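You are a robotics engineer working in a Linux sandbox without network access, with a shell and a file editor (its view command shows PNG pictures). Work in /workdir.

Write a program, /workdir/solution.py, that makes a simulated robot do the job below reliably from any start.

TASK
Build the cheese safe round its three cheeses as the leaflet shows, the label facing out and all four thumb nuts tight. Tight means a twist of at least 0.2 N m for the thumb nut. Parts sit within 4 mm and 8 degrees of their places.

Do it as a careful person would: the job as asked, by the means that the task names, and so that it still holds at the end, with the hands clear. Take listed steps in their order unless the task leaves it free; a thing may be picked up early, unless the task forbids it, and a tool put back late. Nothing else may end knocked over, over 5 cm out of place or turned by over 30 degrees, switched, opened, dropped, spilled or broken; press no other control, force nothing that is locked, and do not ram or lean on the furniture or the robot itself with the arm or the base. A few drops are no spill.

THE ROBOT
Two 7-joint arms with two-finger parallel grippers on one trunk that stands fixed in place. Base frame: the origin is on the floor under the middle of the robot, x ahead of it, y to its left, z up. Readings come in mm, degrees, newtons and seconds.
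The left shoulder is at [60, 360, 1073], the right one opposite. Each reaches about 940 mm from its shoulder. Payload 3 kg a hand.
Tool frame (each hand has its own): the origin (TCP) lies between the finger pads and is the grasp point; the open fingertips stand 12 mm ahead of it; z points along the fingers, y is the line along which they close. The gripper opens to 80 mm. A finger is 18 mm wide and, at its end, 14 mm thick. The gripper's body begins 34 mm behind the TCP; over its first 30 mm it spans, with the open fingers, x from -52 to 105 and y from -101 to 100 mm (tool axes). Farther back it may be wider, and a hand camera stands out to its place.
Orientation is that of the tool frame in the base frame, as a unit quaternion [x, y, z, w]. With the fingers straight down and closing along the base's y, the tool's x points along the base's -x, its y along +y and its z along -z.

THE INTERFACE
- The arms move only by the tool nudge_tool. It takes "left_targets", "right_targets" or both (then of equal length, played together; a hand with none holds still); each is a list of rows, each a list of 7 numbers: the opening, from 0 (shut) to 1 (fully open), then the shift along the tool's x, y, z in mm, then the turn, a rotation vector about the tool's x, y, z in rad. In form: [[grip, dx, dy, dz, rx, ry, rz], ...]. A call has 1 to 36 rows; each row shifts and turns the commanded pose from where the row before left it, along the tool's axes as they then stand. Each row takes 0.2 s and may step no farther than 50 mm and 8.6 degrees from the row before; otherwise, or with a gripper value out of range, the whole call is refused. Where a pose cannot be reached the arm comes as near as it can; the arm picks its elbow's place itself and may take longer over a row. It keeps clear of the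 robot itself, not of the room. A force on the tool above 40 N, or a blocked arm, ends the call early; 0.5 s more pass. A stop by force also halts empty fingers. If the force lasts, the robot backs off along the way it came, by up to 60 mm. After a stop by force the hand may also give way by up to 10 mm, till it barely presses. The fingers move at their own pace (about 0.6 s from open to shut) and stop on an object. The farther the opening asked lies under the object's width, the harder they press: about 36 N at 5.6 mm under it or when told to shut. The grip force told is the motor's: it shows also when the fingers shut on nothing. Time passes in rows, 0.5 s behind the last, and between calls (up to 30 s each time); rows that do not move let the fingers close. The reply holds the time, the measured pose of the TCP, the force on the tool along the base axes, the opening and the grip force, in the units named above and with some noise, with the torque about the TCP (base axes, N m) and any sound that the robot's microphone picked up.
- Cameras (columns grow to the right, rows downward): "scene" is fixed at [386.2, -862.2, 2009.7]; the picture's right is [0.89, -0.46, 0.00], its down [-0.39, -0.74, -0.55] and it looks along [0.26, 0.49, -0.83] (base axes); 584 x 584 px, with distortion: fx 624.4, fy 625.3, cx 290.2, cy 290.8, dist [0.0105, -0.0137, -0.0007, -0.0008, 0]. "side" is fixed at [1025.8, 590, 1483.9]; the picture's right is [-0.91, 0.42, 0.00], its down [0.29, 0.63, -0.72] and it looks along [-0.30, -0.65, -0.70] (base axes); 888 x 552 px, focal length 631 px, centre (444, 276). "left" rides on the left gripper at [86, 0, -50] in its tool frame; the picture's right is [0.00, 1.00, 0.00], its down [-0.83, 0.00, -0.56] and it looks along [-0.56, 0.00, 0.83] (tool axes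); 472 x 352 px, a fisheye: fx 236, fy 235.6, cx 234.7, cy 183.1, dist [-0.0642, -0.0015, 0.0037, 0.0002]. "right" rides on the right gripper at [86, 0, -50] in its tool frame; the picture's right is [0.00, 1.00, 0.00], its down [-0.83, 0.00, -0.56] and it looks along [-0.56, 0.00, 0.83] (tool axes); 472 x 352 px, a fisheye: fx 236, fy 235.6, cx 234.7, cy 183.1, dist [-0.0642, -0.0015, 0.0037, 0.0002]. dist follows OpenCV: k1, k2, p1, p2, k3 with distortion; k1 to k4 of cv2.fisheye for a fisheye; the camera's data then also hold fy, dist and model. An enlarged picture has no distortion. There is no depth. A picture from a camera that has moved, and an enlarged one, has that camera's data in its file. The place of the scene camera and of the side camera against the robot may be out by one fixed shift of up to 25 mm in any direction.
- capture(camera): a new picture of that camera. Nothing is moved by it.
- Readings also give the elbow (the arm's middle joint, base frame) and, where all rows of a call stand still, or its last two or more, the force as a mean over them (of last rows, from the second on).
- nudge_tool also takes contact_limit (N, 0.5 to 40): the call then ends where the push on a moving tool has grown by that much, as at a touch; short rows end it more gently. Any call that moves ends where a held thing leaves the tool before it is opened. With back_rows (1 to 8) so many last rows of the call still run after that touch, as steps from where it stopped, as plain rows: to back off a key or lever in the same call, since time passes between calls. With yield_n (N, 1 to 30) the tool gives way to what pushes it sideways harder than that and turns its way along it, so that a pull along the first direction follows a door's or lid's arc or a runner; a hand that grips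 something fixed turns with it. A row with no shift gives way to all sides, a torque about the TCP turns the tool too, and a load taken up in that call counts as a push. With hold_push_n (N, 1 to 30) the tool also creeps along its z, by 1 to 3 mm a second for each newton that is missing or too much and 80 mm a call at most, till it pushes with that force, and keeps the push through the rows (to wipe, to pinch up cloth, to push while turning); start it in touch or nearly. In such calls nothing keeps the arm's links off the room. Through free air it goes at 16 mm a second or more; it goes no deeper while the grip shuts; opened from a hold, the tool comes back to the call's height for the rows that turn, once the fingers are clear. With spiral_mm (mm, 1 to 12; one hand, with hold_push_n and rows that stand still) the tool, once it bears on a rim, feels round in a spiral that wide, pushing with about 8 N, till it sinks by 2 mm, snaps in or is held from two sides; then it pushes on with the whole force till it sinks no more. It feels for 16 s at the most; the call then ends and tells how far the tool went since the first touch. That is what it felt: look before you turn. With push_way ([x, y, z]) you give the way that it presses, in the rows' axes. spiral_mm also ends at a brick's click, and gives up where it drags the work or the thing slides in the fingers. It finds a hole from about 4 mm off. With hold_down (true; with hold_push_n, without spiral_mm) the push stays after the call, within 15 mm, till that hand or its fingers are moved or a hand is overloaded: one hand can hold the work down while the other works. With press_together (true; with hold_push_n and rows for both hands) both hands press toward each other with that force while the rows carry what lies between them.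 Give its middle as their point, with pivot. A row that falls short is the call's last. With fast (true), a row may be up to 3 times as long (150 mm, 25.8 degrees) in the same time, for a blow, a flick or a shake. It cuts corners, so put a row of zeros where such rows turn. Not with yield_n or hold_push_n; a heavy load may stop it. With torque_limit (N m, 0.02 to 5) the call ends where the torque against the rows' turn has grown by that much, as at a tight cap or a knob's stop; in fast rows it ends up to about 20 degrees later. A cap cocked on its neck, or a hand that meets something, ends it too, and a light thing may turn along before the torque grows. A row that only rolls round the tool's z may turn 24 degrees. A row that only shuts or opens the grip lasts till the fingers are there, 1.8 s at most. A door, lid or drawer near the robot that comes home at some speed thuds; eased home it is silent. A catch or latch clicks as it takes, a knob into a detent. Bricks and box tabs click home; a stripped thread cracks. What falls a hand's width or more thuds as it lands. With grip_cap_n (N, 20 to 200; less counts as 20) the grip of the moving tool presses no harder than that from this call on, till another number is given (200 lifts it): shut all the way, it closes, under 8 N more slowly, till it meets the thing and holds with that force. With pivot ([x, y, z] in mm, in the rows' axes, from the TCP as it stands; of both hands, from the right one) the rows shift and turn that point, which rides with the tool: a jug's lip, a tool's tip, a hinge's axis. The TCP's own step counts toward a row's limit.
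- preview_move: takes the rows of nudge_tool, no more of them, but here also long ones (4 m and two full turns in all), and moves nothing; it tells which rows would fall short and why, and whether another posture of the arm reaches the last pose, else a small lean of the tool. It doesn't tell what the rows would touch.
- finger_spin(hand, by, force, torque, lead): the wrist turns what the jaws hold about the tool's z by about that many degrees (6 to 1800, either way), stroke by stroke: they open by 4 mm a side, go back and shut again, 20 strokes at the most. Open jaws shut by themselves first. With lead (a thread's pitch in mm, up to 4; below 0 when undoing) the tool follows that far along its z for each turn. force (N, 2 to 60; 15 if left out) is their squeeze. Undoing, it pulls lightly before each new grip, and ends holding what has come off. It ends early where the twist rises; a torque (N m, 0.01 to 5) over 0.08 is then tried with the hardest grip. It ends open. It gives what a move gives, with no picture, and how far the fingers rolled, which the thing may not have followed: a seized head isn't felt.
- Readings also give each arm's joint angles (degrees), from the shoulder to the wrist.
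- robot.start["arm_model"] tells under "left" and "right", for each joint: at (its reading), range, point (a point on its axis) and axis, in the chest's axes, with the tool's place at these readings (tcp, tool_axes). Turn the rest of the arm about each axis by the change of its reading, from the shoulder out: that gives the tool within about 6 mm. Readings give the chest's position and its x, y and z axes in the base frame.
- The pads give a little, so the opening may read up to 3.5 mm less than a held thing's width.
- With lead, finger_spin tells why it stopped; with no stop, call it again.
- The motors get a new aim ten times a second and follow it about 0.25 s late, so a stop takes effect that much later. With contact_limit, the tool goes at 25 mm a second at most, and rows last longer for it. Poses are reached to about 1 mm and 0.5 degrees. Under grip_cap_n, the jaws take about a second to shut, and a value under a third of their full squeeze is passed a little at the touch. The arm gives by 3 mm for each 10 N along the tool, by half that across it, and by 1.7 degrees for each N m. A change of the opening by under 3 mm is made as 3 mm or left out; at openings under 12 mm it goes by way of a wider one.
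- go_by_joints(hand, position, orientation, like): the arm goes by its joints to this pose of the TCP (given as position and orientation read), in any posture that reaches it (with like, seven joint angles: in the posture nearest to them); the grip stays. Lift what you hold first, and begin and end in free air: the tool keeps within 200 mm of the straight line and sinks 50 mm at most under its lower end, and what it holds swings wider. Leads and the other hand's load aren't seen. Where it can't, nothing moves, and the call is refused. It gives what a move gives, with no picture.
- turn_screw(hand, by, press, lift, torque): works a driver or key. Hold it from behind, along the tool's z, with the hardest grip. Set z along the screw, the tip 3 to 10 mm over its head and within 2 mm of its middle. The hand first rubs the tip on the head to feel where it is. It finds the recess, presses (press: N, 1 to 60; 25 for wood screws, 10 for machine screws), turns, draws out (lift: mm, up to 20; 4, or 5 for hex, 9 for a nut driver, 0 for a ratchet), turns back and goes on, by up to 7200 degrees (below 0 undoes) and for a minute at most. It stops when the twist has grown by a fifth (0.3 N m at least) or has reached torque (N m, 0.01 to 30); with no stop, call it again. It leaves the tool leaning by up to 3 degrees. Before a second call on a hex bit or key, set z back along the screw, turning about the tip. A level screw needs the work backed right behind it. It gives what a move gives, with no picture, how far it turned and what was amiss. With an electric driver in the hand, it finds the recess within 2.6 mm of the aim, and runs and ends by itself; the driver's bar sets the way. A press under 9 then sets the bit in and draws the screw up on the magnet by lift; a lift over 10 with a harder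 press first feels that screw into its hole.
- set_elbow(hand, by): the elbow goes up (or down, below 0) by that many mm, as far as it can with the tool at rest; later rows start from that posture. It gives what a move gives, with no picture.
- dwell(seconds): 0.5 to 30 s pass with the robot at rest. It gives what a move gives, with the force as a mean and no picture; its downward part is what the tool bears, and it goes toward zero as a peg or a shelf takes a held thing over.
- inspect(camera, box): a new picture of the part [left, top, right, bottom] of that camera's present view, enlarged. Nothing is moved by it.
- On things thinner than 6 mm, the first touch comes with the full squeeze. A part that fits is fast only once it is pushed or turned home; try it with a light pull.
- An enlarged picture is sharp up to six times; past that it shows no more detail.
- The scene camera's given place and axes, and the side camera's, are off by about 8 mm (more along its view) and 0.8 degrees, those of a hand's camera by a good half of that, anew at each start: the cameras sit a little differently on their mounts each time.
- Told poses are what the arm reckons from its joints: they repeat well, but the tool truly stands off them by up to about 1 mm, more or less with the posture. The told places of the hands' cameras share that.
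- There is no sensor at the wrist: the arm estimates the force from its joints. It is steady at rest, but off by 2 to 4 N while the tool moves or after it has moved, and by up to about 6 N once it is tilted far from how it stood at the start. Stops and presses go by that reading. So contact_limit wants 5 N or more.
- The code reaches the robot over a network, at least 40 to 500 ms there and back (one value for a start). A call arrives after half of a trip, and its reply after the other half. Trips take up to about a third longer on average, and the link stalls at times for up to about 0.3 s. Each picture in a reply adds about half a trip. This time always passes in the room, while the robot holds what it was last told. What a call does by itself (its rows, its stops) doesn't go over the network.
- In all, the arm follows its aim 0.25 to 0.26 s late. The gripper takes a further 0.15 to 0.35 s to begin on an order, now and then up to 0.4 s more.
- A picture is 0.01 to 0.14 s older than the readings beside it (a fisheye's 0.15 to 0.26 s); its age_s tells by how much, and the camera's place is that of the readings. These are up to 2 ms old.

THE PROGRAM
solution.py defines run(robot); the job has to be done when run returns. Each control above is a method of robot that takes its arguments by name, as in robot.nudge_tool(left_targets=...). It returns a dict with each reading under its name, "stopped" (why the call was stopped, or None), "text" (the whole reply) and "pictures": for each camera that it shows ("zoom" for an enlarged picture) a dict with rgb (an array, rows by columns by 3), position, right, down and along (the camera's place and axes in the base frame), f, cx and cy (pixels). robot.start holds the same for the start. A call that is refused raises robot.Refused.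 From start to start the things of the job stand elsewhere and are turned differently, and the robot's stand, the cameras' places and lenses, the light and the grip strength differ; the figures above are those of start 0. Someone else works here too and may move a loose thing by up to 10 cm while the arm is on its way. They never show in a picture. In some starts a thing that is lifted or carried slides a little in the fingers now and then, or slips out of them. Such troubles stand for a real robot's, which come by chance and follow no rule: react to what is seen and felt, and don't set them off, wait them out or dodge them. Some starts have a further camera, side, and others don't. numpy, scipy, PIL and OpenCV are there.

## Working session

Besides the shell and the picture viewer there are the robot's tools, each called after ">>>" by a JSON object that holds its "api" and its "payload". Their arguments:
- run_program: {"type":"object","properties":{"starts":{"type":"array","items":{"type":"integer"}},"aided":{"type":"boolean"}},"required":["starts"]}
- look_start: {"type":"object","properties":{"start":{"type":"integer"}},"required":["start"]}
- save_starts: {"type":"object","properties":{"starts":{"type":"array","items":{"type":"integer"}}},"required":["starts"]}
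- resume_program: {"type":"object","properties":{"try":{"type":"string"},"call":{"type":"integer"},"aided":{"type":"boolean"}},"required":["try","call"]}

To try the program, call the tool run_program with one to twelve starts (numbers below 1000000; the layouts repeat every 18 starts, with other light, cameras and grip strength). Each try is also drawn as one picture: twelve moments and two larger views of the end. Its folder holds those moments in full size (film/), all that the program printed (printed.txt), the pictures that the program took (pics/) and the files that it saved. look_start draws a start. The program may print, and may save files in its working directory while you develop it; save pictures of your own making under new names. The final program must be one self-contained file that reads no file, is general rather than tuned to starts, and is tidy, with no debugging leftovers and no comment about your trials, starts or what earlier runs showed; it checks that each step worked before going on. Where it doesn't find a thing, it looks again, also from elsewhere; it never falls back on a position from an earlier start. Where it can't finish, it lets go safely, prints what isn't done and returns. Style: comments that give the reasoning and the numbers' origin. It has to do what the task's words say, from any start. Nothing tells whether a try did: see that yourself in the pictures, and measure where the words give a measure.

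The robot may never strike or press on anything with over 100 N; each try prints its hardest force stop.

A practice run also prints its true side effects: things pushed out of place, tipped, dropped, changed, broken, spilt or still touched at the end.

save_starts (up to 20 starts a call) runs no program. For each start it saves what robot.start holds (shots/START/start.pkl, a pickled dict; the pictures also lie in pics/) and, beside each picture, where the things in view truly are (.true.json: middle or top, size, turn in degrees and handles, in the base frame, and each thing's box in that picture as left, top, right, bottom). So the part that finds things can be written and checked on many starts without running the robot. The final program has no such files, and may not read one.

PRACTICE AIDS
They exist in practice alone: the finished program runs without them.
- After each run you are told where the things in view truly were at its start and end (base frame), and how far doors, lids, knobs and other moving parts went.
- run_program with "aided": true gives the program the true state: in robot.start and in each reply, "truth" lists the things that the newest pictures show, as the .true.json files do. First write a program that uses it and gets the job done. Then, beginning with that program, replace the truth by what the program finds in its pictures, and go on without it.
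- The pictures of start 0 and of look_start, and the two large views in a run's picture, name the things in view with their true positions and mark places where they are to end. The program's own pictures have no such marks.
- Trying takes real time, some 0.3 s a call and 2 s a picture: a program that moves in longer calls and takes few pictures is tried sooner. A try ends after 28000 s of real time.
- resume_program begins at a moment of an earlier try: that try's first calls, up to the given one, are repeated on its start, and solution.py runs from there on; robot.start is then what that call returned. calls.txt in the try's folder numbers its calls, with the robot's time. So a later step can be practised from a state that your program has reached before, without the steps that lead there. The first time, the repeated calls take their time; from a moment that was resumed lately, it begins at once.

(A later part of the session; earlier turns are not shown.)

```bash
cd /workdir; cat dev/vision.py
```

```text
# ----------------------------------------------------------------------------
# Pictures, and fitting the parts' edges to them
# ----------------------------------------------------------------------------

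def nominal_mount():
    """The hand camera's frame (right, down, along) in the tool frame."""
    c, s = np.cos(np.radians(34.2)), np.sin(np.radians(34.2))
    return frame((86, 0, -50), np.array([[0, 1, 0], [-c, 0, -s], [-s, 0, c]]).T)


def spread(x, y, z, rx, ry, rz):
    """Standard deviations of a step, given in mm and degrees."""
    return np.r_[x, y, z, np.radians([rx, ry, rz])]


# How far a pose may be from the guess. A standing thing is free in its plane;
# a held one can sink and swing between the pads (tool axes).
STANDING = spread(10, 10, 0.3, 0.1, 0.1, 10)
STANDING_ROUND = spread(10, 10, 0.3, 0.1, 0.1, 0.01)
PROPPED = spread(10, 10, 6, 6, 6, 10)
GRIPPED = spread(0.4, 0.5, 4, 0.4, 5, 0.4)
SWUNG = spread(0.1, 0.5, 0.1, 0.4, 5, 0.4)
SEATED = spread(3, 3, 3, 1, 1, 3)
GRIPPED_ROUND = spread(2, 0.7, 3, 0.5, 3, 0.01)
SUNK = spread(0.01, 0.7, 3, 0.01, 0.01, 0.01)   # of a nut the fingers leave too little in view to tell more
ACROSS_PADS = spread(0.01, 0.7, 0.01, 0.8, 0.01, 0.5)
IN_SOCKET = spread(3, 3, 0.5, 0.1, 0.1, 2)
HELD_OUT = spread(10, 1.5, 6, 0.7, 5, 0.7)      # a panel in the other hand, in its own axes
UNBOUND = spread(20, 20, 10, 2, 2, 10)
MOUNT_ERROR = spread(5, 5, 5, 0.6, 0.6, 0.6)        # as the robot's description gives it
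ARM_ERROR = spread(0.3, 0.3, 0.3, 0.06, 0.06, 0.06)  # told against true pose, view by view


def told_pose(picture):
    return frame(picture["position"], np.column_stack([picture["right"], picture["down"], picture["along"]]))


class Camera:
    def __init__(self, hand, picture, tool):
        self.hand = hand
        self.lens = {key: value for key, value in picture.items() if key != "rgb"}
        self.told_mount = inverse(tool) @ told_pose(picture)
        self.mount = nominal_mount()    # the true one, once calibrated
        self.table_tone = None      # the table's colour in it, as a white balance


def to_pixels(lens, points):
    """Project points that are given in the camera's frame."""
    x, y, z = points.T
    if lens.get("model") == "fisheye":
        radius = np.maximum(np.hypot(x, y), 1e-9)
        angle = np.minimum(np.arctan2(radius, z), 1.6)
        scale = angle * np.polyval(np.r_[np.array(lens["dist"])[::-1], 1.0], angle ** 2) / radius
    else:
        scale = 1 / np.maximum(z, 1e-3)
    return np.column_stack([lens["cx"] + lens["f"] * scale * x,
                            lens["cy"] + lens.get("fy", lens["f"]) * scale * y])


def blocked(eye, points, boxes):
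    """Which lines of sight from the eye to the points pass through one of the boxes?"""
    if not len(boxes) or not len(points):
        return np.zeros(len(points), bool)
    rays = points - eye
    rays = np.where(np.abs(rays) < 1e-9, 1e-9, rays)[:, None]
    a, b = (boxes[:, 0] - eye) / rays, (boxes[:, 1] - eye) / rays
    enter, leave = np.minimum(a, b).max(2), np.maximum(a, b).min(2)
    return ((enter < leave) & (enter < 1) & (leave > 0)).any(1)


def grown(boxes, by):
    return boxes + np.array([[-by], [by]])


class View:
    """One picture of a hand camera. The arm creeps by half a millimetre after
    a move, so the tool's pose is taken from the picture's own data."""

    def __init__(self, picture, camera, opening):
        self.lens = {key: value for key, value in picture.items() if key != "rgb"}
        self.rgb = cv2.GaussianBlur(picture["rgb"].astype(np.float32), (0, 0), 0.7)
        self.camera, self.tool = camera, told_pose(picture) @ inverse(camera.told_mount)
        self.error = np.eye(4)      # how far the tool truly stood off its told pose
        boxes = hand_boxes(opening)
        self.fingers = grown(np.r_[boxes[:1], boxes[6:]], 1.0)

    def eye(self):
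        return self.tool @ self.error @ self.camera.mount

    def seen_pose(self, part):
        """The part's pose in the camera's frame."""
        if part.hand == self.camera.hand:
            return inverse(self.camera.mount) @ part.pose
        return inverse(self.eye()) @ part.pose

    def shows(self, points):
        """Which points (camera frame) lie in the picture and clear of the hand?"""
        pixels = to_pixels(self.lens, points)
        height, width = self.rgb.shape[:2]
        good = (points[:, 2] > 5) & (pixels > 3).all(1) & (pixels < (width - 4, height - 4)).all(1)
        # The lens gives a round picture, 60 degrees to each side.
        good &= points[:, 2] > np.cos(np.radians(57)) * np.linalg.norm(points, axis=1)
        mount = self.camera.mount
        good[good] = ~blocked(mount[:3, 3], apply(mount, points[good]), self.fingers)
        return good

    def usable(self, pixels):
        """Which pixels show the room rather than the hand or the lens's black corners?"""
        mask = np.zeros(self.rgb.shape[:2], np.uint8)
        mask[3:-3, 3:-3] = 1
        if self.lens.get("model") == "fisheye":
            rows, columns = np.indices(mask.shape)
            mask &= np.hypot(columns - self.lens["cx"], rows - self.lens["cy"]) < 0.93 * self.lens["f"]
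        for low, high in self.fingers:
            seen = apply(inverse(self.camera.mount), lattice(low, high, 12))
            outline = to_pixels(self.lens, seen[seen[:, 2] > 8]).astype(np.int32)
            cv2.fillConvexPoly(mask, cv2.convexHull(outline), 0)
        pixels = pixels.astype(np.float32)
        return cv2.remap(mask, pixels[..., 0], pixels[..., 1], cv2.INTER_NEAREST)

    def colours(self, pixels):
        pixels = np.asarray(pixels, np.float32)
        return cv2.remap(self.rgb, pixels[..., 0], pixels[..., 1], cv2.INTER_LINEAR,
                         borderMode=cv2.BORDER_REPLICATE)


def step_jacobian(points, gradients):
    """How gradient . point changes with a small step of the points' frame."""
    return np.hstack([gradients, np.cross(points, gradients)])


class Trace:
    """The edge points of one part that one view can show, and how strong an
    edge the picture has at each distance across them."""

    def __init__(self, view, part, others, reach):
        self.view, self.part = view, part
        pose = view.seen_pose(part)
        eye = inverse(pose)[:3, 3]
        points, directions = part.shape.seen_from(eye)
        keep = view.shows(apply(pose, points))
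        keep[keep] = ~blocked(eye, points[keep], grown(part.shape.boxes, -0.35))
        for other in others:
            if other is not part and keep.any():
                into = inverse(view.seen_pose(other))
                keep[keep] = ~blocked(into[:3, 3], apply(into @ pose, points[keep]), other.shape.bulk)
        rays = points - eye
        keep &= np.linalg.norm(np.cross(rays, directions), axis=1) > 0.2 * np.linalg.norm(rays, axis=1)
        self.points, directions = points[keep], directions[keep]
        self.count = len(self.points)
        if not self.count:
            return
        seen = apply(pose, self.points)
        self.pixels = to_pixels(view.lens, seen)
        tangents = to_pixels(view.lens, apply(pose, self.points + 0.1 * directions)) - self.pixels
        tangents /= np.linalg.norm(tangents, axis=1)[:, None]
        self.normals = tangents[:, ::-1] * (1, -1)
        self.scale = view.lens["f"] / np.linalg.norm(seen, axis=1)      # pixels per mm
        width = int(min(reach * np.median(self.scale), 90)) + 3
        self.pitch = 0.5 if width < 25 else 1.0
        offsets = np.arange(-width, width + 0.1, self.pitch)
        across = self.pixels[:, None] + offsets[None, :, None] * self.normals[:, None]
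        profile = sum(view.colours(across + k * tangents[:, None]) for k in (-1.5, 0, 1.5)) / 3
        # Contrast per pixel against the brightness there, so that shade and exposure don't count.
        change = np.linalg.norm(profile[:, 2:] - profile[:, :-2], axis=2) / (2 * self.pitch)
        self.strength = change / (np.linalg.norm(profile[:, 1:-1], axis=2) + 30)
        self.offsets = offsets[1:-1]

    def pick_edges(self, reach):
        """Take the likeliest edge within about `reach` mm of each point."""
        s, rows = self.strength, np.arange(self.count)
        peak = np.zeros_like(s)
        peak[:, 1:-1] = (s[:, 1:-1] >= s[:, 2:]) & (s[:, 1:-1] > s[:, :-2])
        self.window = np.maximum(reach * self.scale, 1.5)
        nearness = np.exp(-(self.offsets / self.window[:, None]) ** 2)
        best = np.argmax(peak * np.sqrt(s) * nearness, 1).clip(1, s.shape[1] - 2)
        before, at, after = s[rows, best - 1], s[rows, best], s[rows, best + 1]
        offset = self.offsets[best] + 0.5 * self.pitch * (before - after) / np.minimum(before - 2 * at + after, -1e-9)
        self.weight = peak[rows, best] * np.clip((at - 0.008) / 0.03, 0, 1)
        self.found = self.pixels + offset.clip(-99, 99)[:, None] * self.normals

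    def linearise(self):
        """Misfit in pixels, and its change with steps of the part, the mount and the tool."""
        view, part = self.view, self.part
        pose = view.seen_pose(part)
        seen = apply(pose, self.points)
        pixels = to_pixels(view.lens, seen)
        gradients = np.column_stack([((to_pixels(view.lens, seen + 0.01 * axis) - pixels) * self.normals).sum(1)
                                     for axis in np.eye(3)]) / 0.01
        mount = view.camera.mount
        in_tool = step_jacobian(apply(mount, seen), gradients @ mount[:3, :3].T)
        if part.hand == view.camera.hand:
            by_part, by_tool = in_tool, 0 * in_tool
        else:
            into = inverse(step_axes(part, part.pose)) @ part.pose @ inverse(pose)
            by_part, by_tool = step_jacobian(apply(into, seen), gradients @ into[:3, :3].T), -in_tool
        misfit = ((pixels - self.found) * self.normals).sum(1)
        return misfit, by_part, -step_jacobian(seen, gradients), by_tool


def step_axes(part, pose):
    """Steps of a held part are taken in the tool's axes, those of others in level axes that turn with them."""
    return np.eye(4) if part.hand else placed(*apply(pose, part.shape.middle)[:2], pose[2, 3], yaw_of(pose))


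def stepped(part, pose, step):
    axes = step_axes(part, pose)
    return axes @ from_step(step) @ inverse(axes) @ pose


def solve(traces, priors, calibrate=False):
    """Robust least squares over the parts' poses, each view's arm error and,
    on request, the cameras' mounts. priors: {part: (guess, spread)}."""
    views = list(dict.fromkeys(t.view for t in traces))
    cameras = list(dict.fromkeys(v.camera for v in views)) if calibrate else []
    from_several_places = any(gap(view.tool, views[0].tool)[0] > 3 for view in views)
    unknowns = list(priors) + (views if from_several_places else []) + cameras
    slot = {u: slice(6 * i, 6 * i + 6) for i, u in enumerate(unknowns)}
    for _ in range(4):
        normal, right = np.zeros((6 * len(unknowns),) * 2), np.zeros(6 * len(unknowns))
        for unknown, s in slot.items():
            if unknown in priors:
                guess, sigma = priors[unknown]
                axes = step_axes(unknown, guess)
                off = inverse(axes) @ unknown.pose @ inverse(guess) @ axes
            elif unknown in views:
                off, sigma = unknown.error, ARM_ERROR
            else:
                off, sigma = inverse(nominal_mount()) @ unknown.mount, MOUNT_ERROR
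            normal[s, s] += np.diag(sigma ** -2)
            right[s] -= to_step(off) / sigma ** 2
        for trace in traces:
            misfit, *jacobians = trace.linearise()
            # Neighbouring points share their errors, so each counts as rather uncertain.
            noise = np.hypot(0.5, 0.4 * trace.scale)
            weight = trace.weight / (noise ** 2 * (1 + (2.5 * misfit / trace.window) ** 2) ** 2)
            blocks = [(slot[u], j) for u, j in zip((trace.part, trace.view.camera, trace.view), jacobians) if u in slot]
            for s, j in blocks:
                right[s] -= j.T @ (weight * misfit)
                for t, k in blocks:
                    normal[s, t] += j.T @ (weight[:, None] * k)
        step = np.linalg.solve(normal, right)
        for unknown, s in slot.items():
            if unknown in priors:
                unknown.pose = stepped(unknown, unknown.pose, step[s])
            elif unknown in views:
                unknown.error = unknown.error @ from_step(step[s])
            else:
                unknown.mount = unknown.mount @ from_step(step[s])


def traces_of(views, parts, others, reach):
    traces = [Trace(view, part, others, 2 * reach) for view in views for part in parts]
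    traces = [t for t in traces if t.count >= 8]
    for trace in traces:
        trace.pick_edges(reach)
    return traces


def snap(part, views, others, sigma, reach):
    """Try a grid of steps in the part's three freest directions and take the
    one that lays most of its edges on edges of the pictures."""
    traces = traces_of(views, [part], others, reach)
    if not traces:
        return
    by_part = [t.linearise()[1] for t in traces]
    motion = np.sqrt(np.mean(np.vstack([j / t.scale[:, None] for j, t in zip(by_part, traces)]) ** 2, 0))
    free = np.argsort(-motion * sigma)[:3]
    limit = np.minimum(0.7 * reach / np.maximum(motion[free], 1e-9), 2.5 * sigma[free])
    counts = np.clip(np.ceil(9 * limit * motion[free] / (0.7 * reach)), 0, 9).astype(int)
    grid = np.stack(np.meshgrid(*[np.linspace(-m, m, 2 * n + 1) for m, n in zip(limit, counts)]), -1).reshape(-1, 3)
    score, total = np.zeros(len(grid)), 0
    for trace, jacobian in zip(traces, by_part):
        some = slice(None, None, 1 + trace.count // 250)
        blur = max(1, int(0.1 * reach * np.median(trace.scale) / trace.pitch))
        strength = trace.strength[some] / (trace.strength[some] + 0.04)
        strength = cv2.blur(cv2.dilate(strength, np.ones((1, 2 * (blur // 2) + 1))), (2 * blur + 1, 1))
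        index = (grid @ jacobian[some][:, free].T - trace.offsets[0]) / trace.pitch
        index = np.rint(index).astype(int).clip(0, strength.shape[1] - 1)
        score += strength[np.arange(len(strength)), index].sum(1)
        total += len(strength)
    step = np.zeros(6)
    step[free] = grid[np.argmax(score / total - 0.01 * ((grid / limit) ** 2).sum(1))]
    part.pose = stepped(part, part.pose, step)


def support(traces, part):
    """The share of the part's visible edge points that lie on an edge of the pictures."""
    hits = [t.weight * (np.abs(t.linearise()[0]) < np.maximum(0.5 * t.scale, 0.7)) for t in traces if t.part is part]
    return float(np.mean(np.concatenate(hits))) if hits else 0.0


FROM_AFAR = (3, 2, 1.2, 0.8, 0.6)   # mm within which edges are taken, round by round, after a rough guess


def fit(views, freedoms, others=(), reach=6.0, widths=(1.5, 0.8, 0.6)):
    """Fit parts ({part: spread}) that lie within `reach` mm of their poses. Returns each part's support."""
    others = list(dict.fromkeys([*others, *freedoms]))
    priors = {part: (part.pose, sigma) for part, sigma in freedoms.items()}
    for part, sigma in freedoms.items():
        for width in (reach, reach / 3):
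            if width >= 2:
                snap(part, views, others, sigma, width)
    for width in widths:
        traces = traces_of(views, freedoms, others, width)
        solve(traces, priors)
    return {part: support(traces, part) for part in freedoms}


def fit_held(view, part, sigma, others):
    """Fit a part in the fingers. It may have sunk and swung since the last look, so several
    guesses are tried; the one that it hasn't moved wins a close call. Returns the support."""
    last, best, most = part.pose, part.pose, 0.0
    for swing in (0, -2, 2, -4, 4, -6, 6, -9, 9) if sigma[4] > 0.01 else (0,):
        for sink in np.arange(0, 15, 3.5) if sigma[2] > 1 else (0,):
            part.pose = shift(z=sink) @ turn("y", swing) @ last
            found = fit([view], {part: sigma}, others, reach=0, widths=(2.5, 1.2, 0.6))[part]
            if found > most + 0.02:
                best, most = part.pose, found
        if most > 0.93:
            break
    part.pose = best
    return most


class EndFace:
    """A panel held by its top rail shows the camera little but one end face, as a narrow
    strip. Edge fitting can't tell there how it has sunk or swung. The shades along
    the strip's middle can: they give the angles of its foot, the rail's joint and its top."""

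    PITCH = 0.05
    ANGLES = np.arange(3.0, 58.0, PITCH)    # from the tool's z, towards the fingers

    def __init__(self, view, panel):
        self.eye, self.pose = view.camera.mount[:3, 3], panel.pose
        self.end = panel.shape.high[0] * np.sign(panel.pose[0, 0])
        eye, angles = apply(inverse(panel.pose), self.eye), np.radians(self.ANGLES)
        rays = np.column_stack([-np.sin(angles), 0 * angles, np.cos(angles)]) @ panel.pose[:3, :3]
        to_end = (self.end - eye[0]) / rays[:, 0]
        lengths = np.maximum(np.where(to_end > 0, to_end, np.inf).clip(0, 190), (PANEL_HEIGHT - eye[2]) / rays[:, 2])
        middle = (eye + rays * lengths[:, None]) * (1, 0, 1)
        pixels = np.array([to_pixels(view.lens, apply(view.seen_pose(panel), middle + (0, y, 0)))
                           for y in np.linspace(-1.2, 1.2, 9)])
        self.shade = np.log(view.colours(pixels).mean(0) + 15)
        self.slope = gaussian_filter1d(self.shade, 3, axis=0, order=1) / self.PITCH

    def angle(self, pose, height):
        x, _, z = apply(pose, (self.end, 0, height)) - self.eye
        return np.degrees(np.arctan2(-x, z))

    def foot(self):
        """Walk down the plain stile to the first change of shade by 15 % that lasts
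        for 0.8 degrees. The lower rail's joint, just before it, is half as wide."""
        start = np.searchsorted(self.ANGLES, self.angle(self.pose, 0) + 11)
        for i in range(start, 20, -1):
            plain = np.median(self.shade[i + 6:i + 50], axis=0)
            if np.linalg.norm(self.shade[i - 16:i] - plain, axis=1).min() > 0.15:
                near = slice(i - 6, i + 8)
                return self.ANGLES[near][np.linalg.norm(self.slope[near], axis=1).argmax()]
        return None

    def measured_pose(self):
        """For each sink the foot's angle gives the swing; the right sink lays the top and the joint on lines."""
        foot = self.foot()
        if foot is None:
            return None
        lines = gaussian_filter1d(np.linalg.norm(self.slope, axis=1), 4)
        best, most = None, 0.0
        for sink in np.arange(-6, 16, 0.1):
            swings = np.array([-15, -5, 0, 5, 15])
            feet = [self.angle(shift(z=sink) @ turn("y", swing) @ self.pose, 0) for swing in swings]
            pose = shift(z=sink) @ turn("y", np.interp(-foot, -np.array(feet), swings)) @ self.pose
            score = np.sqrt(np.interp([self.angle(pose, PANEL_HEIGHT), self.angle(pose, RAIL)], self.ANGLES, lines)).sum()
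            if score > most:
                best, most = pose, score
        return best

    def moved_since(self, earlier):
        """By how many degrees the top and the joint have moved in the picture; the foot may be hidden."""
        low, high = np.searchsorted(self.ANGLES, [self.angle(self.pose, RAIL) - 1.5, self.angle(self.pose, PANEL_HEIGHT) + 1.5])
        shifts = np.arange(-60, 61)
        return self.PITCH * abs(shifts[np.argmax([(earlier.slope[low:high] * np.roll(self.slope, n, 0)[low:high]).sum() for n in shifts])])


def shows_label(view, panel):
    """The label, 60 mm long, is white on the blue top rail. So on its
    face the rail's middle is at least half as red again as its ends."""
    pose = view.seen_pose(panel)
    side = np.sign(inverse(pose)[1, 3])
    middle, ends = (view.colours(to_pixels(view.lens, apply(pose, points))[None])[0, :, 0].mean()
                    for xs in (range(-24, 25, 3), (-46, -42, -38, 38, 42, 46))
                    for points in [[(x, 3 * side, RAIL + z) for x in xs for z in (4, 7, 10)]])
    return middle > 1.5 * ends


def label_side(view, panel):
    """The sign of y on the panel's labelled face."""
    return np.sign(inverse(view.seen_pose(panel))[1, 3]) * (1 if shows_label(view, panel) else -1)
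```

```bash
cd /workdir; cat dev/finder.py; cat dev/wrapdev.py dev/build.py dev/x5.py dev/mkx.sh dev/lg
```

```text
# ----------------------------------------------------------------------------
# Finding parts whose places are not known
# ----------------------------------------------------------------------------

# Tone and its spread for each material, measured against the table's tone in
# the same camera, which cancels that camera's colour cast and brightness.
COLOURS = {
    "table": ((0.0, 0.0, 0.0), (0.07, 0.07, 0.9)),
    "wood": ((0.35, -0.19, -0.03), (0.07, 0.1, 0.4)),
    "pale wood": ((0.27, -0.07, 0.36), (0.08, 0.09, 0.4)),
    "cream": ((0.14, 0.11, 0.47), (0.08, 0.08, 0.35)),
    "blue": ((-0.15, 0.31, 0.0), (0.13, 0.15, 0.5)),
    "brass": ((0.32, -0.85, 0.0), (0.2, 0.4, 0.9)),
    "white": ((0.12, 0.19, 0.62), (0.09, 0.1, 0.3)),
    "grey": ((0.11, 0.21, -0.05), (0.07, 0.08, 0.3)),
    "orange": ((0.45, -0.36, 0.26), (0.09, 0.11, 0.3)),
    "dark": ((0.11, 0.24, -0.6), (0.08, 0.1, 0.35)),
}


def tone(rgb):
    """Red against green, blue against green, and green, as logarithms."""
    red, green, blue = np.moveaxis(np.log(rgb + 4), -1, 0)
    return np.stack([red - green, blue - green, green], -1)


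def learn_table_tone(view):
    """The table's tone is the commonest one where the table lies in the picture."""
    seen = apply(inverse(view.eye()), lattice((*TABLE_AREA[0], TABLE), (*TABLE_AREA[1], TABLE), 12))
    tones = tone(view.colours(to_pixels(view.lens, seen[view.shows(seen)])[None])[0])
    alike = np.linalg.norm(tones[:, None, :2] - tones[None, ::10, :2], axis=2) < 0.04
    view.camera.table_tone = np.median(tones[alike[:, alike.sum(0).argmax()]], 0)


def likeness(view, rgb, colour):
    middle, width = COLOURS[colour]
    # In a bright picture the colour's red may lie beyond what the sensor can show.
    red, blue, green = view.camera.table_tone + middle
    expected = tone(np.minimum(np.exp(green + np.array([red, 0, blue])) - 4, 245))
    return np.exp(-0.5 * (((tone(rgb) - expected) / width) ** 2).sum(-1))


class Overhead:
    """All views laid onto one level plane. What lies in that plane agrees
    between them; what lies above or below it smears."""

    def __init__(self, views, height, low, high, pitch, colour):
        xs, ys = np.arange(low[0], high[0], pitch), np.arange(low[1], high[1], pitch)
        self.grid = np.stack(np.meshgrid(xs, ys, height, indexing="ij"), -1)[:, :, 0]
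        size = self.grid.shape[:2]
        total, self.colour, self.edges = np.full(size, 1e-9), np.zeros(size), np.zeros((8, *size))
        for view in views:
            seen = apply(inverse(view.eye()), self.grid.reshape(-1, 3))
            pixels = to_pixels(view.lens, seen).reshape(*size, 2)
            distance = np.linalg.norm(seen, axis=1).reshape(size)
            # Near and steep views count most.
            weight = view.usable(pixels) * (seen[:, 2].reshape(size) > 5) * (view.eye()[2, 3] - height) / distance ** 4
            weight *= view.lens["f"] * 1e6
            if weight.max() <= 0:
                continue
            rgb = view.colours(pixels)
            shades = cv2.GaussianBlur(np.log(rgb + 15), (0, 0), 0.7)
            by_x, by_y = np.gradient(shades, axis=(0, 1))
            for k, angle in enumerate(np.arange(8) * np.pi / 8):
                across = np.linalg.norm(by_x * np.cos(angle) + by_y * np.sin(angle), axis=2)
                along = np.linalg.norm(by_y * np.cos(angle) - by_x * np.sin(angle), axis=2)
                strength = np.maximum(across - along, 0)
                self.edges[k] += weight * cv2.dilate(strength / (strength + 0.06), np.ones((2, 2)))
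            self.colour += weight * np.sqrt(likeness(view, rgb, colour))
            total += weight
        self.colour, self.edges = (self.colour / total) ** 2, self.edges / total


def top_face(shape, attitude):
    """Height, inner points, rim points and rim headings of the face that a part shows from above."""
    height = shape.top + attitude[2, 3] if tilt_of(attitude) < 1 else apply(attitude, shape.hull)[:, 2].max()
    if shape.is_round:
        headings = np.arange(24) * np.pi / 12
        rim = shape.high[0] * np.column_stack([np.cos(headings), np.sin(headings)])
        return height, np.vstack([0.7 * rim, 0.35 * rim[::2]]), rim, headings
    points, directions = shape.seen_from(1000 * attitude[2, :3])
    points, directions = apply(attitude, points), directions @ attitude[:3, :3].T
    inner = apply(attitude, skin_of(grown(shape.boxes, -2.0), spacing=4.0))
    inner = inner[np.abs(inner[:, 2] + 2 - height) < 0.5, :2]
    inner = inner[np.linalg.norm(inner, axis=1) >= shape.bore]
    level = np.flatnonzero((np.abs(points[:, 2] - height) < 0.5) & (np.abs(directions[:, 2]) < 0.1))
    level = level[::1 + len(level) // 120]
    headings = np.arctan2(directions[level, 1], directions[level, 0]) + np.pi / 2
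    return height, inner[np.linspace(0, len(inner) - 1, 41).astype(int)], points[level, :2], headings


def candidates(views, shape, low, high, count, attitude=np.eye(4)):
    """Likely poses within an area, with their scores, best first: the part's colour inside
    its top face, edges along that face's rim, and other colours round it and in its bore."""
    height, inner, rim, headings = top_face(shape, attitude)
    half = np.abs(rim).max(0)
    radius, pitch = np.linalg.norm(half), 3.0 if half.min() > 30 else 2.0
    ring = along_edges(rectangle(*(half + 7), 0), half.sum() / 8)[0][:, :2]
    border = int((radius + 12) / pitch) + 1
    plane = Overhead(views, TABLE + height, np.subtract(low, border * pitch), np.add(high, border * pitch),
                     pitch, shape.colour)
    width = plane.colour.shape[1]
    colour, edges = plane.colour.ravel(), plane.edges.reshape(8, -1)
    core = 2 * int(half.min() / pitch) + 1
    cells = np.argwhere(cv2.blur(plane.colour, (core, core))[border:-border, border:-border] > 0.15) + border
    cells = cells @ (width, 1)
    yaws = [0.0] if shape.is_round else np.arange(0, shape.period, min(np.degrees(2 * pitch / radius), 10))
    hollow = 1 - colour[cells] if shape.bore else 1.0

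    def at(points, yaw, among):
        return among[:, None] + np.rint(points @ turn("z", yaw)[:2, :2].T / pitch).astype(int) @ (width, 1)

    scores = np.zeros((len(yaws), len(cells)))
    for row, yaw in zip(scores, yaws):
        filled = hollow * colour[at(inner, yaw, cells)].mean(1) * (1 - 0.8 * colour[at(ring, yaw, cells)].mean(1))
        best = np.argsort(-filled)[:1500]
        bins = np.rint((headings + np.radians(yaw)) * 8 / np.pi).astype(int) % 8
        row[best] = filled[best] * edges[bins, at(rim, yaw, cells[best])].mean(1) ** 2
    found, places = [], plane.grid.reshape(-1, 3)[cells, :2]
    while len(found) < count and scores.size and scores.max() > 0.003:
        row, column = np.unravel_index(scores.argmax(), scores.shape)
        pose = placed(*places[column], TABLE, yaws[row])
        found.append((pose @ attitude, scores[row, column]))
        scores[:, (np.abs((places - places[column]) @ pose[:2, :2]) < 0.8 * half + 8).all(1)] = 0
    return found


def nearest_turn(pose, yaw, period):
    """The same placing of a part that repeats every `period` degrees, turned as near to `yaw` as it can be."""
    return pose @ turn("z", period * round(wrap(yaw - yaw_of(pose)) / period))


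def sighting(view, part):
    """The edges of a board in the view of a camera that may sit far off its told place."""
    best, best_support = None, 0.72
    # A camera that sits higher or lower sees the board smaller or larger.
    for lift in (0, -6, 6, -12, 12, -18, 18):
        for pose, _ in candidates([view], part.shape, part.place[:2] - 50, part.place[:2] + 50, 1, shift(z=lift)):
            seen = Part(part.kind, nearest_turn(pose, yaw_of(part.pose), 180))
            found = fit([view], {seen: UNBOUND}, reach=6, widths=FROM_AFAR)[seen]
            if found > best_support:
                best, best_support = traces_of([view], [seen], [], 0.6)[0], found
                best.part = part
        if best_support > 0.86:
            break
    return best


def calibrate(traces):
    """Find how the cameras sit on the hands from sightings of the base and the
    roof. Returns the sightings that agree with each other."""
    traces = list(traces)
    while traces:
        priors = {t.part: (t.part.pose, STANDING) for t in traces}
        for window in (300, 30, 3):
            for trace in traces:
                trace.window = window
            solve(traces, priors, calibrate=True)
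        worst = max(traces, key=lambda t: np.linalg.norm(t.view.error[:3, 3]))
        if np.linalg.norm(worst.view.error[:3, 3]) < 1.0:    # the arm itself errs by up to 1 mm
            break
        traces.remove(worst)
    return traces


def best_views(part, views, count=3):
    """The views that show the part largest."""
    def size(view):
        seen = apply(view.seen_pose(part), part.shape.skin[::5])
        return (view.shows(seen) * view.lens["f"] ** 0.5 / np.linalg.norm(seen, axis=1) ** 2).sum()
    return sorted(views, key=size)[-count:]


def overlaps(part, others):
    """Does it take up room that others have? The box round a turned body has empty corners, 0.3 radii deep;
    the lie of a toppled part is known to about 4 mm."""
    shape = part.shape
    depth = 1 + 0.3 * shape.high[0] if shape.is_round else 4.0 if part.has_fallen else 2.5
    for other in others:
        for points, inset in (other.shape.skin, 0), (other.shape.core, 3):
            points = apply(inverse(part.pose) @ other.pose, points)
            if other.kind != "stand" and nearest_box(points, shape.bulk, 1.0) < inset - depth:
                return True
    return False


def ground_at(place, others):
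    """The height of the highest flat thing at a place."""
    heights = [TABLE]
    for other in others:
        spot = apply(inverse(other.pose), place)[:2]
        heights += [other.place[2] + (STAND_FLOOR if other.kind == "stand" else high[2])
                    for low, high in other.shape.boxes if ((low[:2] < spot) & (spot < high[:2])).all()]
    return max(heights)


def make_out(guess, views, others):
    """Fit a part in each way in which it may rest about there: level, or propped up by something. Returns
    the best fit and its support. A loose fit finds edges more easily, so it has to be better by a margin."""
    shape, yaw, ground = guess.shape, yaw_of(guess.pose), ground_at(guess.middle, others)
    if shape.is_round:
        level = [np.eye(4), turn("x", 180)]
        propped = [np.eye(4)] + [turn("z", heading) @ turn("x", 100) for heading in range(0, 360, 30)]
    else:
        # A post's grooves and a short panel's length are easily mistaken by a quarter turn.
        quarters = 4 if shape.bore else 2 if guess.has_fallen and guess.kind == "short panel" else 1
        level = [turn("z", 90 * quarter) @ turn("x", 90 * guess.has_fallen) for quarter in range(quarters)]
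        propped = [turn(axis, degrees) @ lie for lie in level[:2] for axis in "xy" for degrees in (-20, -8, 8, 20)]
    # Over the base, a part may also have dropped into its seat or be caught on the rods.
    seats = TABLE + np.array([FLOOR, EAVES, ROD_TOP - 6, ROD_TOP]) if max(ground, guess.place[2]) > TABLE + 15 else []
    if guess.kind in PANELS and not guess.has_fallen:   # it can't stand on anything high
        ground, seats = min(ground, TABLE + DECK), []
    fits = []
    for attitudes, heights, sigma, margin in ((level, {TABLE, ground, *seats}, STANDING, 0),
                                              (propped, {TABLE, ground}, PROPPED, 0.08)):
        for attitude, height in product(attitudes, heights):
            part = Part(guess.kind, placed(*guess.middle[:2], height, yaw) @ shape.resting(attitude), shape=shape)
            support = fit(views, {part: sigma}, others, 8 if shape.is_round else 14, FROM_AFAR)[part]
            if apply(part.pose, shape.hull)[:, 2].min() > TABLE - 6 and not overlaps(part, others):
                fits.append((part, support - margin))
    return max(fits, key=lambda found: found[1], default=(guess, 0.0))


def likely_places(part, views, area, others):
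    """Where a missing part may be, standing or toppled, likeliest first."""
    kind = part.kind
    ways = [(SHAPES[kind], np.eye(4))]
    if kind in TOPPLED:
        ways.append((TOPPLED[kind], TOPPLED[kind].resting(turn("x", 90))))
    heights = {0, 16, 16 * min(round((part.place[2] - TABLE) / 16), 10)}    # no higher than the rods
    found = [(Part(kind, pose, shape=shape), score) for (shape, attitude), height in product(ways, heights)
             for pose, score in candidates(views, shape, *area, 7, raised(attitude, height))]
    if not part.has_fallen:     # right below, in its slot or seat, it hardly stands out
        found.append((Part(kind, placed(*part.place, yaw_of(part.pose))), 0.2))
    tried = [other for other in others if other.kind == kind]
    for guess, _ in sorted(found, key=lambda pair: -pair[1])[:24]:
        if not any(np.linalg.norm((guess.middle - other.middle)[:2]) < 10 and guess.has_fallen == other.has_fallen
                   for other in tried):
            tried.append(guess)
            guess, support = make_out(guess, best_views(guess, views), others)
            if support > 0.4:
                yield guess


def oriented(found, last, views):
    """The outline tells neither a part's front nor a toppled part's top. It has
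    turned as little as can be since its last pose, and has toppled over its foot."""
    pose = found.pose
    if found.shape not in TOPPLED.values():
        return nearest_turn(pose, yaw_of(last), found.shape.period)
    ends = [pose, pose @ shift(z=found.shape.high[2]) @ turn("y", 180)]
    if found.kind == "labelled panel":
        for end in ends:
            if sum(shows_label(view, Part(found.kind, end)) for view in views) > len(views) / 2:
                return end
        # Face down, it rests on its knob, which raises the stile to the label's right by 4 degrees.
        if 0.03 < abs(pose[2, 0]) < 0.1:
            return max(ends, key=lambda end: end[2, 0] * end[2, 1])
    return max(ends, key=lambda end: end[:3, 2] @ (found.middle - last[:3, 3] + 100 * last[:3, 2]))
import os as _os
np.set_printoptions(suppress=True,precision=2,linewidth=200)
_REC=None
def _e(a,b): return to_step(inverse(a)@b)*[1,1,1,57.3,57.3,57.3]
def _p(P): return np.r_[P[:3,3],yaw_of(P),tilt_of(P)]
def _overlay(view,parts,others):
    im=view.rgb.clip(0,255).astype('u1').copy()
    for t in traces_of([view],parts,others,0.6):
        good=t.weight*(np.abs(t.linearise()[0])<np.maximum(.5*t.scale,.7))>.3
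        for q,g in zip(t.pixels,good): cv2.circle(im,(int(q[0]*16),int(q[1]*16)),9,(0,255,255) if g else (255,0,255),-1,cv2.LINE_AA,4)
    return im
_fit0=fit
def fit(views,freedoms,others=(),*a,**k):
    before={p:p.pose for p in freedoms}
    r=_fit0(views,freedoms,others,*a,**k)
    if _REC and not _QUIET and 'widths' not in k and not (len(views)==1 and a==() and k.get('reach')==0):
        for p in freedoms: _REC.note('  fit',p.kind,p.hand or '','sup %.2f'%r[p],'d',_e(before[p],p.pose),'at',to_step(inverse(before[p]@inverse(before[p]))@p.pose@turn('x',180))*[1,1,1,57.3,57.3,57.3] if p.hand else _p(p.pose))
        if views and _REC.n>_SURVEYED[0]:
            ims=[cv2.resize(_overlay(v,list(freedoms),list(dict.fromkeys([*others,*freedoms]))),(472,472)) for v in views]
            _os.makedirs('ov',exist_ok=True); cv2.imwrite(f'ov/{_REC.n:04d}_{list(freedoms)[0].kind.split()[0]}.jpg',np.hstack(ims)[...,::-1],[1,88])
    return r
_SURVEYED=[0]; _QUIET=[]
_mo0=make_out
def make_out(guess,views,others):
    _QUIET.append(1)
    try: part,sup=_mo0(guess,views,others)
    finally: _QUIET.pop()
    close=views[0].lens.get('model')!='fisheye' if views else False
    if _REC:
        _REC.note('  make_out','close' if close else 'wide',part.kind,'sup %.2f'%sup,'middle',part.middle,'yaw %.0f tilt %.0f'%(yaw_of(part.pose),tilt_of(part.pose)),'up',part.pose[2,:3])
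        if close:
            ims=[cv2.resize(_overlay(v,[part],others),(472,472)) for v in views]
            _os.makedirs('ov',exist_ok=True); cv2.imwrite(f'ov/{_REC.n:04d}_found_{part.kind.split()[0]}.jpg',np.hstack(ims)[...,::-1],[1,88])
    return part,sup
_held0=fit_held
def fit_held(view,part,sigma,others):
    p0=part.pose; r=_held0(view,part,sigma,others)
    if _REC:
        _REC.note('  hold',part.kind,'sup %.2f'%r,'d(tool)',_e(np.eye(4),part.pose@inverse(p0)),'at',_e(np.eye(4),part.pose@turn('x',180)))
        _os.makedirs('ov',exist_ok=True); cv2.imwrite(f'ov/{_REC.n:04d}_hold_{part.kind.split()[0]}.jpg',cv2.resize(_overlay(view,[part],others),(472,472))[...,::-1],[1,88])
    return r
_mp0,_ms0,_ls0=EndFace.measured_pose,EndFace.moved_since,label_side
_ei0=EndFace.__init__
def _ei(s,view,panel): _ei0(s,view,panel); s.dev=view,panel
def _mp(s):
    r=_mp0(s); view,panel=s.dev
    _REC.note('  endface foot',s.foot(),None if r is None else _e(np.eye(4),r@inverse(s.pose)),'at',None if r is None else _e(np.eye(4),r@inverse(panel.pose@inverse(s.pose)@inverse(rail_grip(panel,np.sign(r[0,0])).pose))))
    return r
def _ms(s,e):
    r=_ms0(s,e); _REC.note('  moved %.2f'%r); return r
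EndFace.__init__,EndFace.measured_pose,EndFace.moved_since=_ei,_mp,_ms
def label_side(view,panel):
    r=_ls0(view,panel); pose=view.seen_pose(panel); side=np.sign(inverse(pose)[1,3])
    red=lambda xs: view.colours(to_pixels(view.lens,apply(pose,[(x,3*side,RAIL+z) for x in xs for z in(4,7,10)]))[None])[0,:,0].mean()
    _REC.note('  label',r,'seen side',side,'ratio %.2f'%(red(range(-24,25,3))/red((-46,-42,-38,38,42,46)))); return r
_play0=Rig.play
def _play(s,rows,**o):
    r=_play0(s,rows,**o)
    _REC.note('play',*[f'{a.name[0]}{len(q)} {a.stance(a.pose)} w{a.width} g{s.robot.last.get(a.name+"_grip_force")} F{a.force} M{np.array(s.robot.last[a.name+"_moment"])}' for a,q in rows.items()],o or '',s.robot.last.get('heard') or '')
    return r
Rig.play=_play
class _Pk(_pickle.Pickler):
    def persistent_id(s,o):
        if isinstance(o,Recorder): return 'robot'
        if isinstance(o,Shape):
            for k,v in SHAPES.items():
                if v is o: return 'shape:'+k
            for k,v in TOPPLED.items():
                if v is o: return 'topld:'+k
        if isinstance(o,type) and globals().get(o.__name__) is o: return 'class:'+o.__name__
class _Up(_pickle.Unpickler):
    def persistent_load(s,i):
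        return _REC if i=='robot' else SHAPES[i[6:]] if i[:6]=='shape:' else TOPPLED[i[6:]] if i[:6]=='topld:' else globals()[i[6:]]
def run(robot):
    global _REC
    robot=_REC=Recorder(robot); first=0
    if RESUME:
        import io,base64
        first,n0,blob=RESUME; b=_Up(io.BytesIO(base64.b64decode(blob))).load(); robot.n=n0
        if 'left_position' in robot.start:
            for a in b.arms: a.read(robot.start)
    else: b=Builder(robot)
    steps=b.steps(); import re
    S=int((re.findall(r'start(\d+)$',_os.getcwd())or[-1])[0]); skip=globals().get('SKIPS',{}).get(S,SKIP if not ONLY or S in ONLY else [])
    try:
        for i,(name,step) in enumerate(steps):
            if i<first or name in skip: continue
            if i>=STOP: break
            with open(f'ck{i:02d}.pkl','wb') as f: _Pk(f).dump(b); _pickle.dump(robot.n,f)
            robot.note('=====',i,name); t=robot.clock
            _SURVEYED[0]=10**9 if i==0 else 0
            b.carry_out(step)
            print(i,name,'%.0f'%(robot.clock-t),end='; ')
        with open(f'ck{i if i>=STOP else i+1:02d}.pkl','wb') as f: _Pk(f).dump(b); _pickle.dump(robot.n,f)
        if EXTRA: EXTRA(b,S)
        if STOP>50: b.stand_down(); print('DONE %.0f'%robot.clock)
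    except Exception as e:
        robot.note('EXC',_traceback.format_exc()); print('\nFAILED',name,repr(e))
        b.stand_down()
_print0=print
def print(*a,**k):
    _print0(*a,**k)
    if _REC and 'end' not in k and 'file' not in k: _REC.note('PRINT',*a)
#!/usr/bin/env python3
"""build.py [final] [stop=N] [resume=RUN:step] [skip=a,b] [extra=file]"""
import sys,pickle,base64,pickletools,io
D='/workdir/dev/'; A=dict((a.split('=',1)+[''])[:2] for a in sys.argv[1:])
src=''.join(open(D+f+'.py').read() for f in 'geo shapes vision finder arms routes bench builder'.split())
if 'final' not in A:
    res='None'
    if 'resume' in A:
        run,i=A['resume'].split(':'); raw=open(f'/workdir/runs/{run}/ck{int(i):02d}.pkl','rb').read()
        f=io.BytesIO(raw)
        for op,_,_ in pickletools.genops(f): pass
        n=pickle.load(f); res=repr((int(i),n,base64.b64encode(raw).decode())); print('resume at call',n)
    src+=open(D+'rec.py').read()+open(D+'wrapdev.py').read()
    src+=f"RESUME={res}\nSTOP={A.get('stop',99)}\nSKIP={A.get('skip','').split(',')}\nONLY=[{A.get('only','')}]\nEXTRA=None\n"
    if 'extra' in A: src+=open(D+A['extra']).read()
open('/workdir/solution.py','w').write(src); compile(src,'solution.py','exec')

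# ---- dev: drop injection
import re as _re
_S=int((_re.findall(r'start(\d+)$',_os.getcwd())or[-1])[0]); _RNG=np.random.default_rng(_S)
_CH=['goat cheese','ashed cheese','washed cheese']; _PA=['long panel','short panel','labelled panel']; _NU=[f'nut {i}' for i in (1,2,3,4)]
PLANS={'post':(['post'],_PA+['roof']+_NU),'panel':(['panel'],_CH+['roof']+_NU),'nut':(['nut','roof','rack'],_CH+_PA),'cheese':(['cheese','rack'],[f'post {i}' for i in (1,2,3,4)]+_PA+['roof']+_NU)}
exec(INJECT_SRC)
SKIPS={s:PLANS[k][1] for s,k in INJECT.items()}
_DROP=PLANS[INJECT[_S]][0] if _S in INJECT else []; _DONE=set()
_play1=Rig.play
def _inject(s,rows,**o):
    for arm,own in rows.items():
        p=arm.held
        if p and not o and p.kind.split()[-1] in _DROP and id(p) not in _DONE and len(own)>=9 and not isinstance(arm.grip,RightingGrip) and (arm.name=='right' or _RNG.random()<(.4 if 'panel' in p.kind else .15)):
            _DONE.add(id(p)); i=int(len(own)*_RNG.uniform(.35,.95))-2; w=min(arm.width+16,80)/80
            cut={a:[list(r) for r in q[:i+3]] for a,q in rows.items()}
            for r in cut[arm][i:]: r[0]=w
            _REC.note('INJECT',p.kind,arm.name,i,len(own))
            _play1(s,cut); _play1(s,{arm:arm.still(1)})
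            return 'the held thing left the tool (injected)'
    return _play1(s,rows,**o)
Rig.play=_inject
if INJECT.get(_S)=='nut':
    _sn0=Builder.set_nut
    def _sn(s,rod):
        arm=s.right; nut=next((n for n in s.loose('nut') if s.is_on_rod(n,rod)),None)
        if nut is None or not (arm.held or s.take(arm,nut,nut_grips())): nut=s.start_nut(rod)
        s.leave(arm); s.stroke(nut,22.); s.let_go(arm); nut.seat=inverse(s.base.pose)@nut.pose
    Builder.set_nut=_sn
#!/bin/bash
# mkx.sh "{32:'post',...}"
cd /workdir/dev; (echo "INJECT_SRC='''INJECT=$1'''"; cat x5.py) > x5g.py; python3 build.py extra=x5g.py
#!/bin/bash
# lg RUN from to [width]
awk "/===== $2 /{p=1} /===== $3 /{p=0} p" /workdir/runs/$1/log.txt | grep '^\[' | sed 's/{.contact_limit.: \([0-9]*\).0}/CL\1/; s/stopped nudge_tool.*as was asked.*/STOP/; s/ M\[[^]]*\]//g; s/  */ /g' | cut -c1-${4:-150}
```

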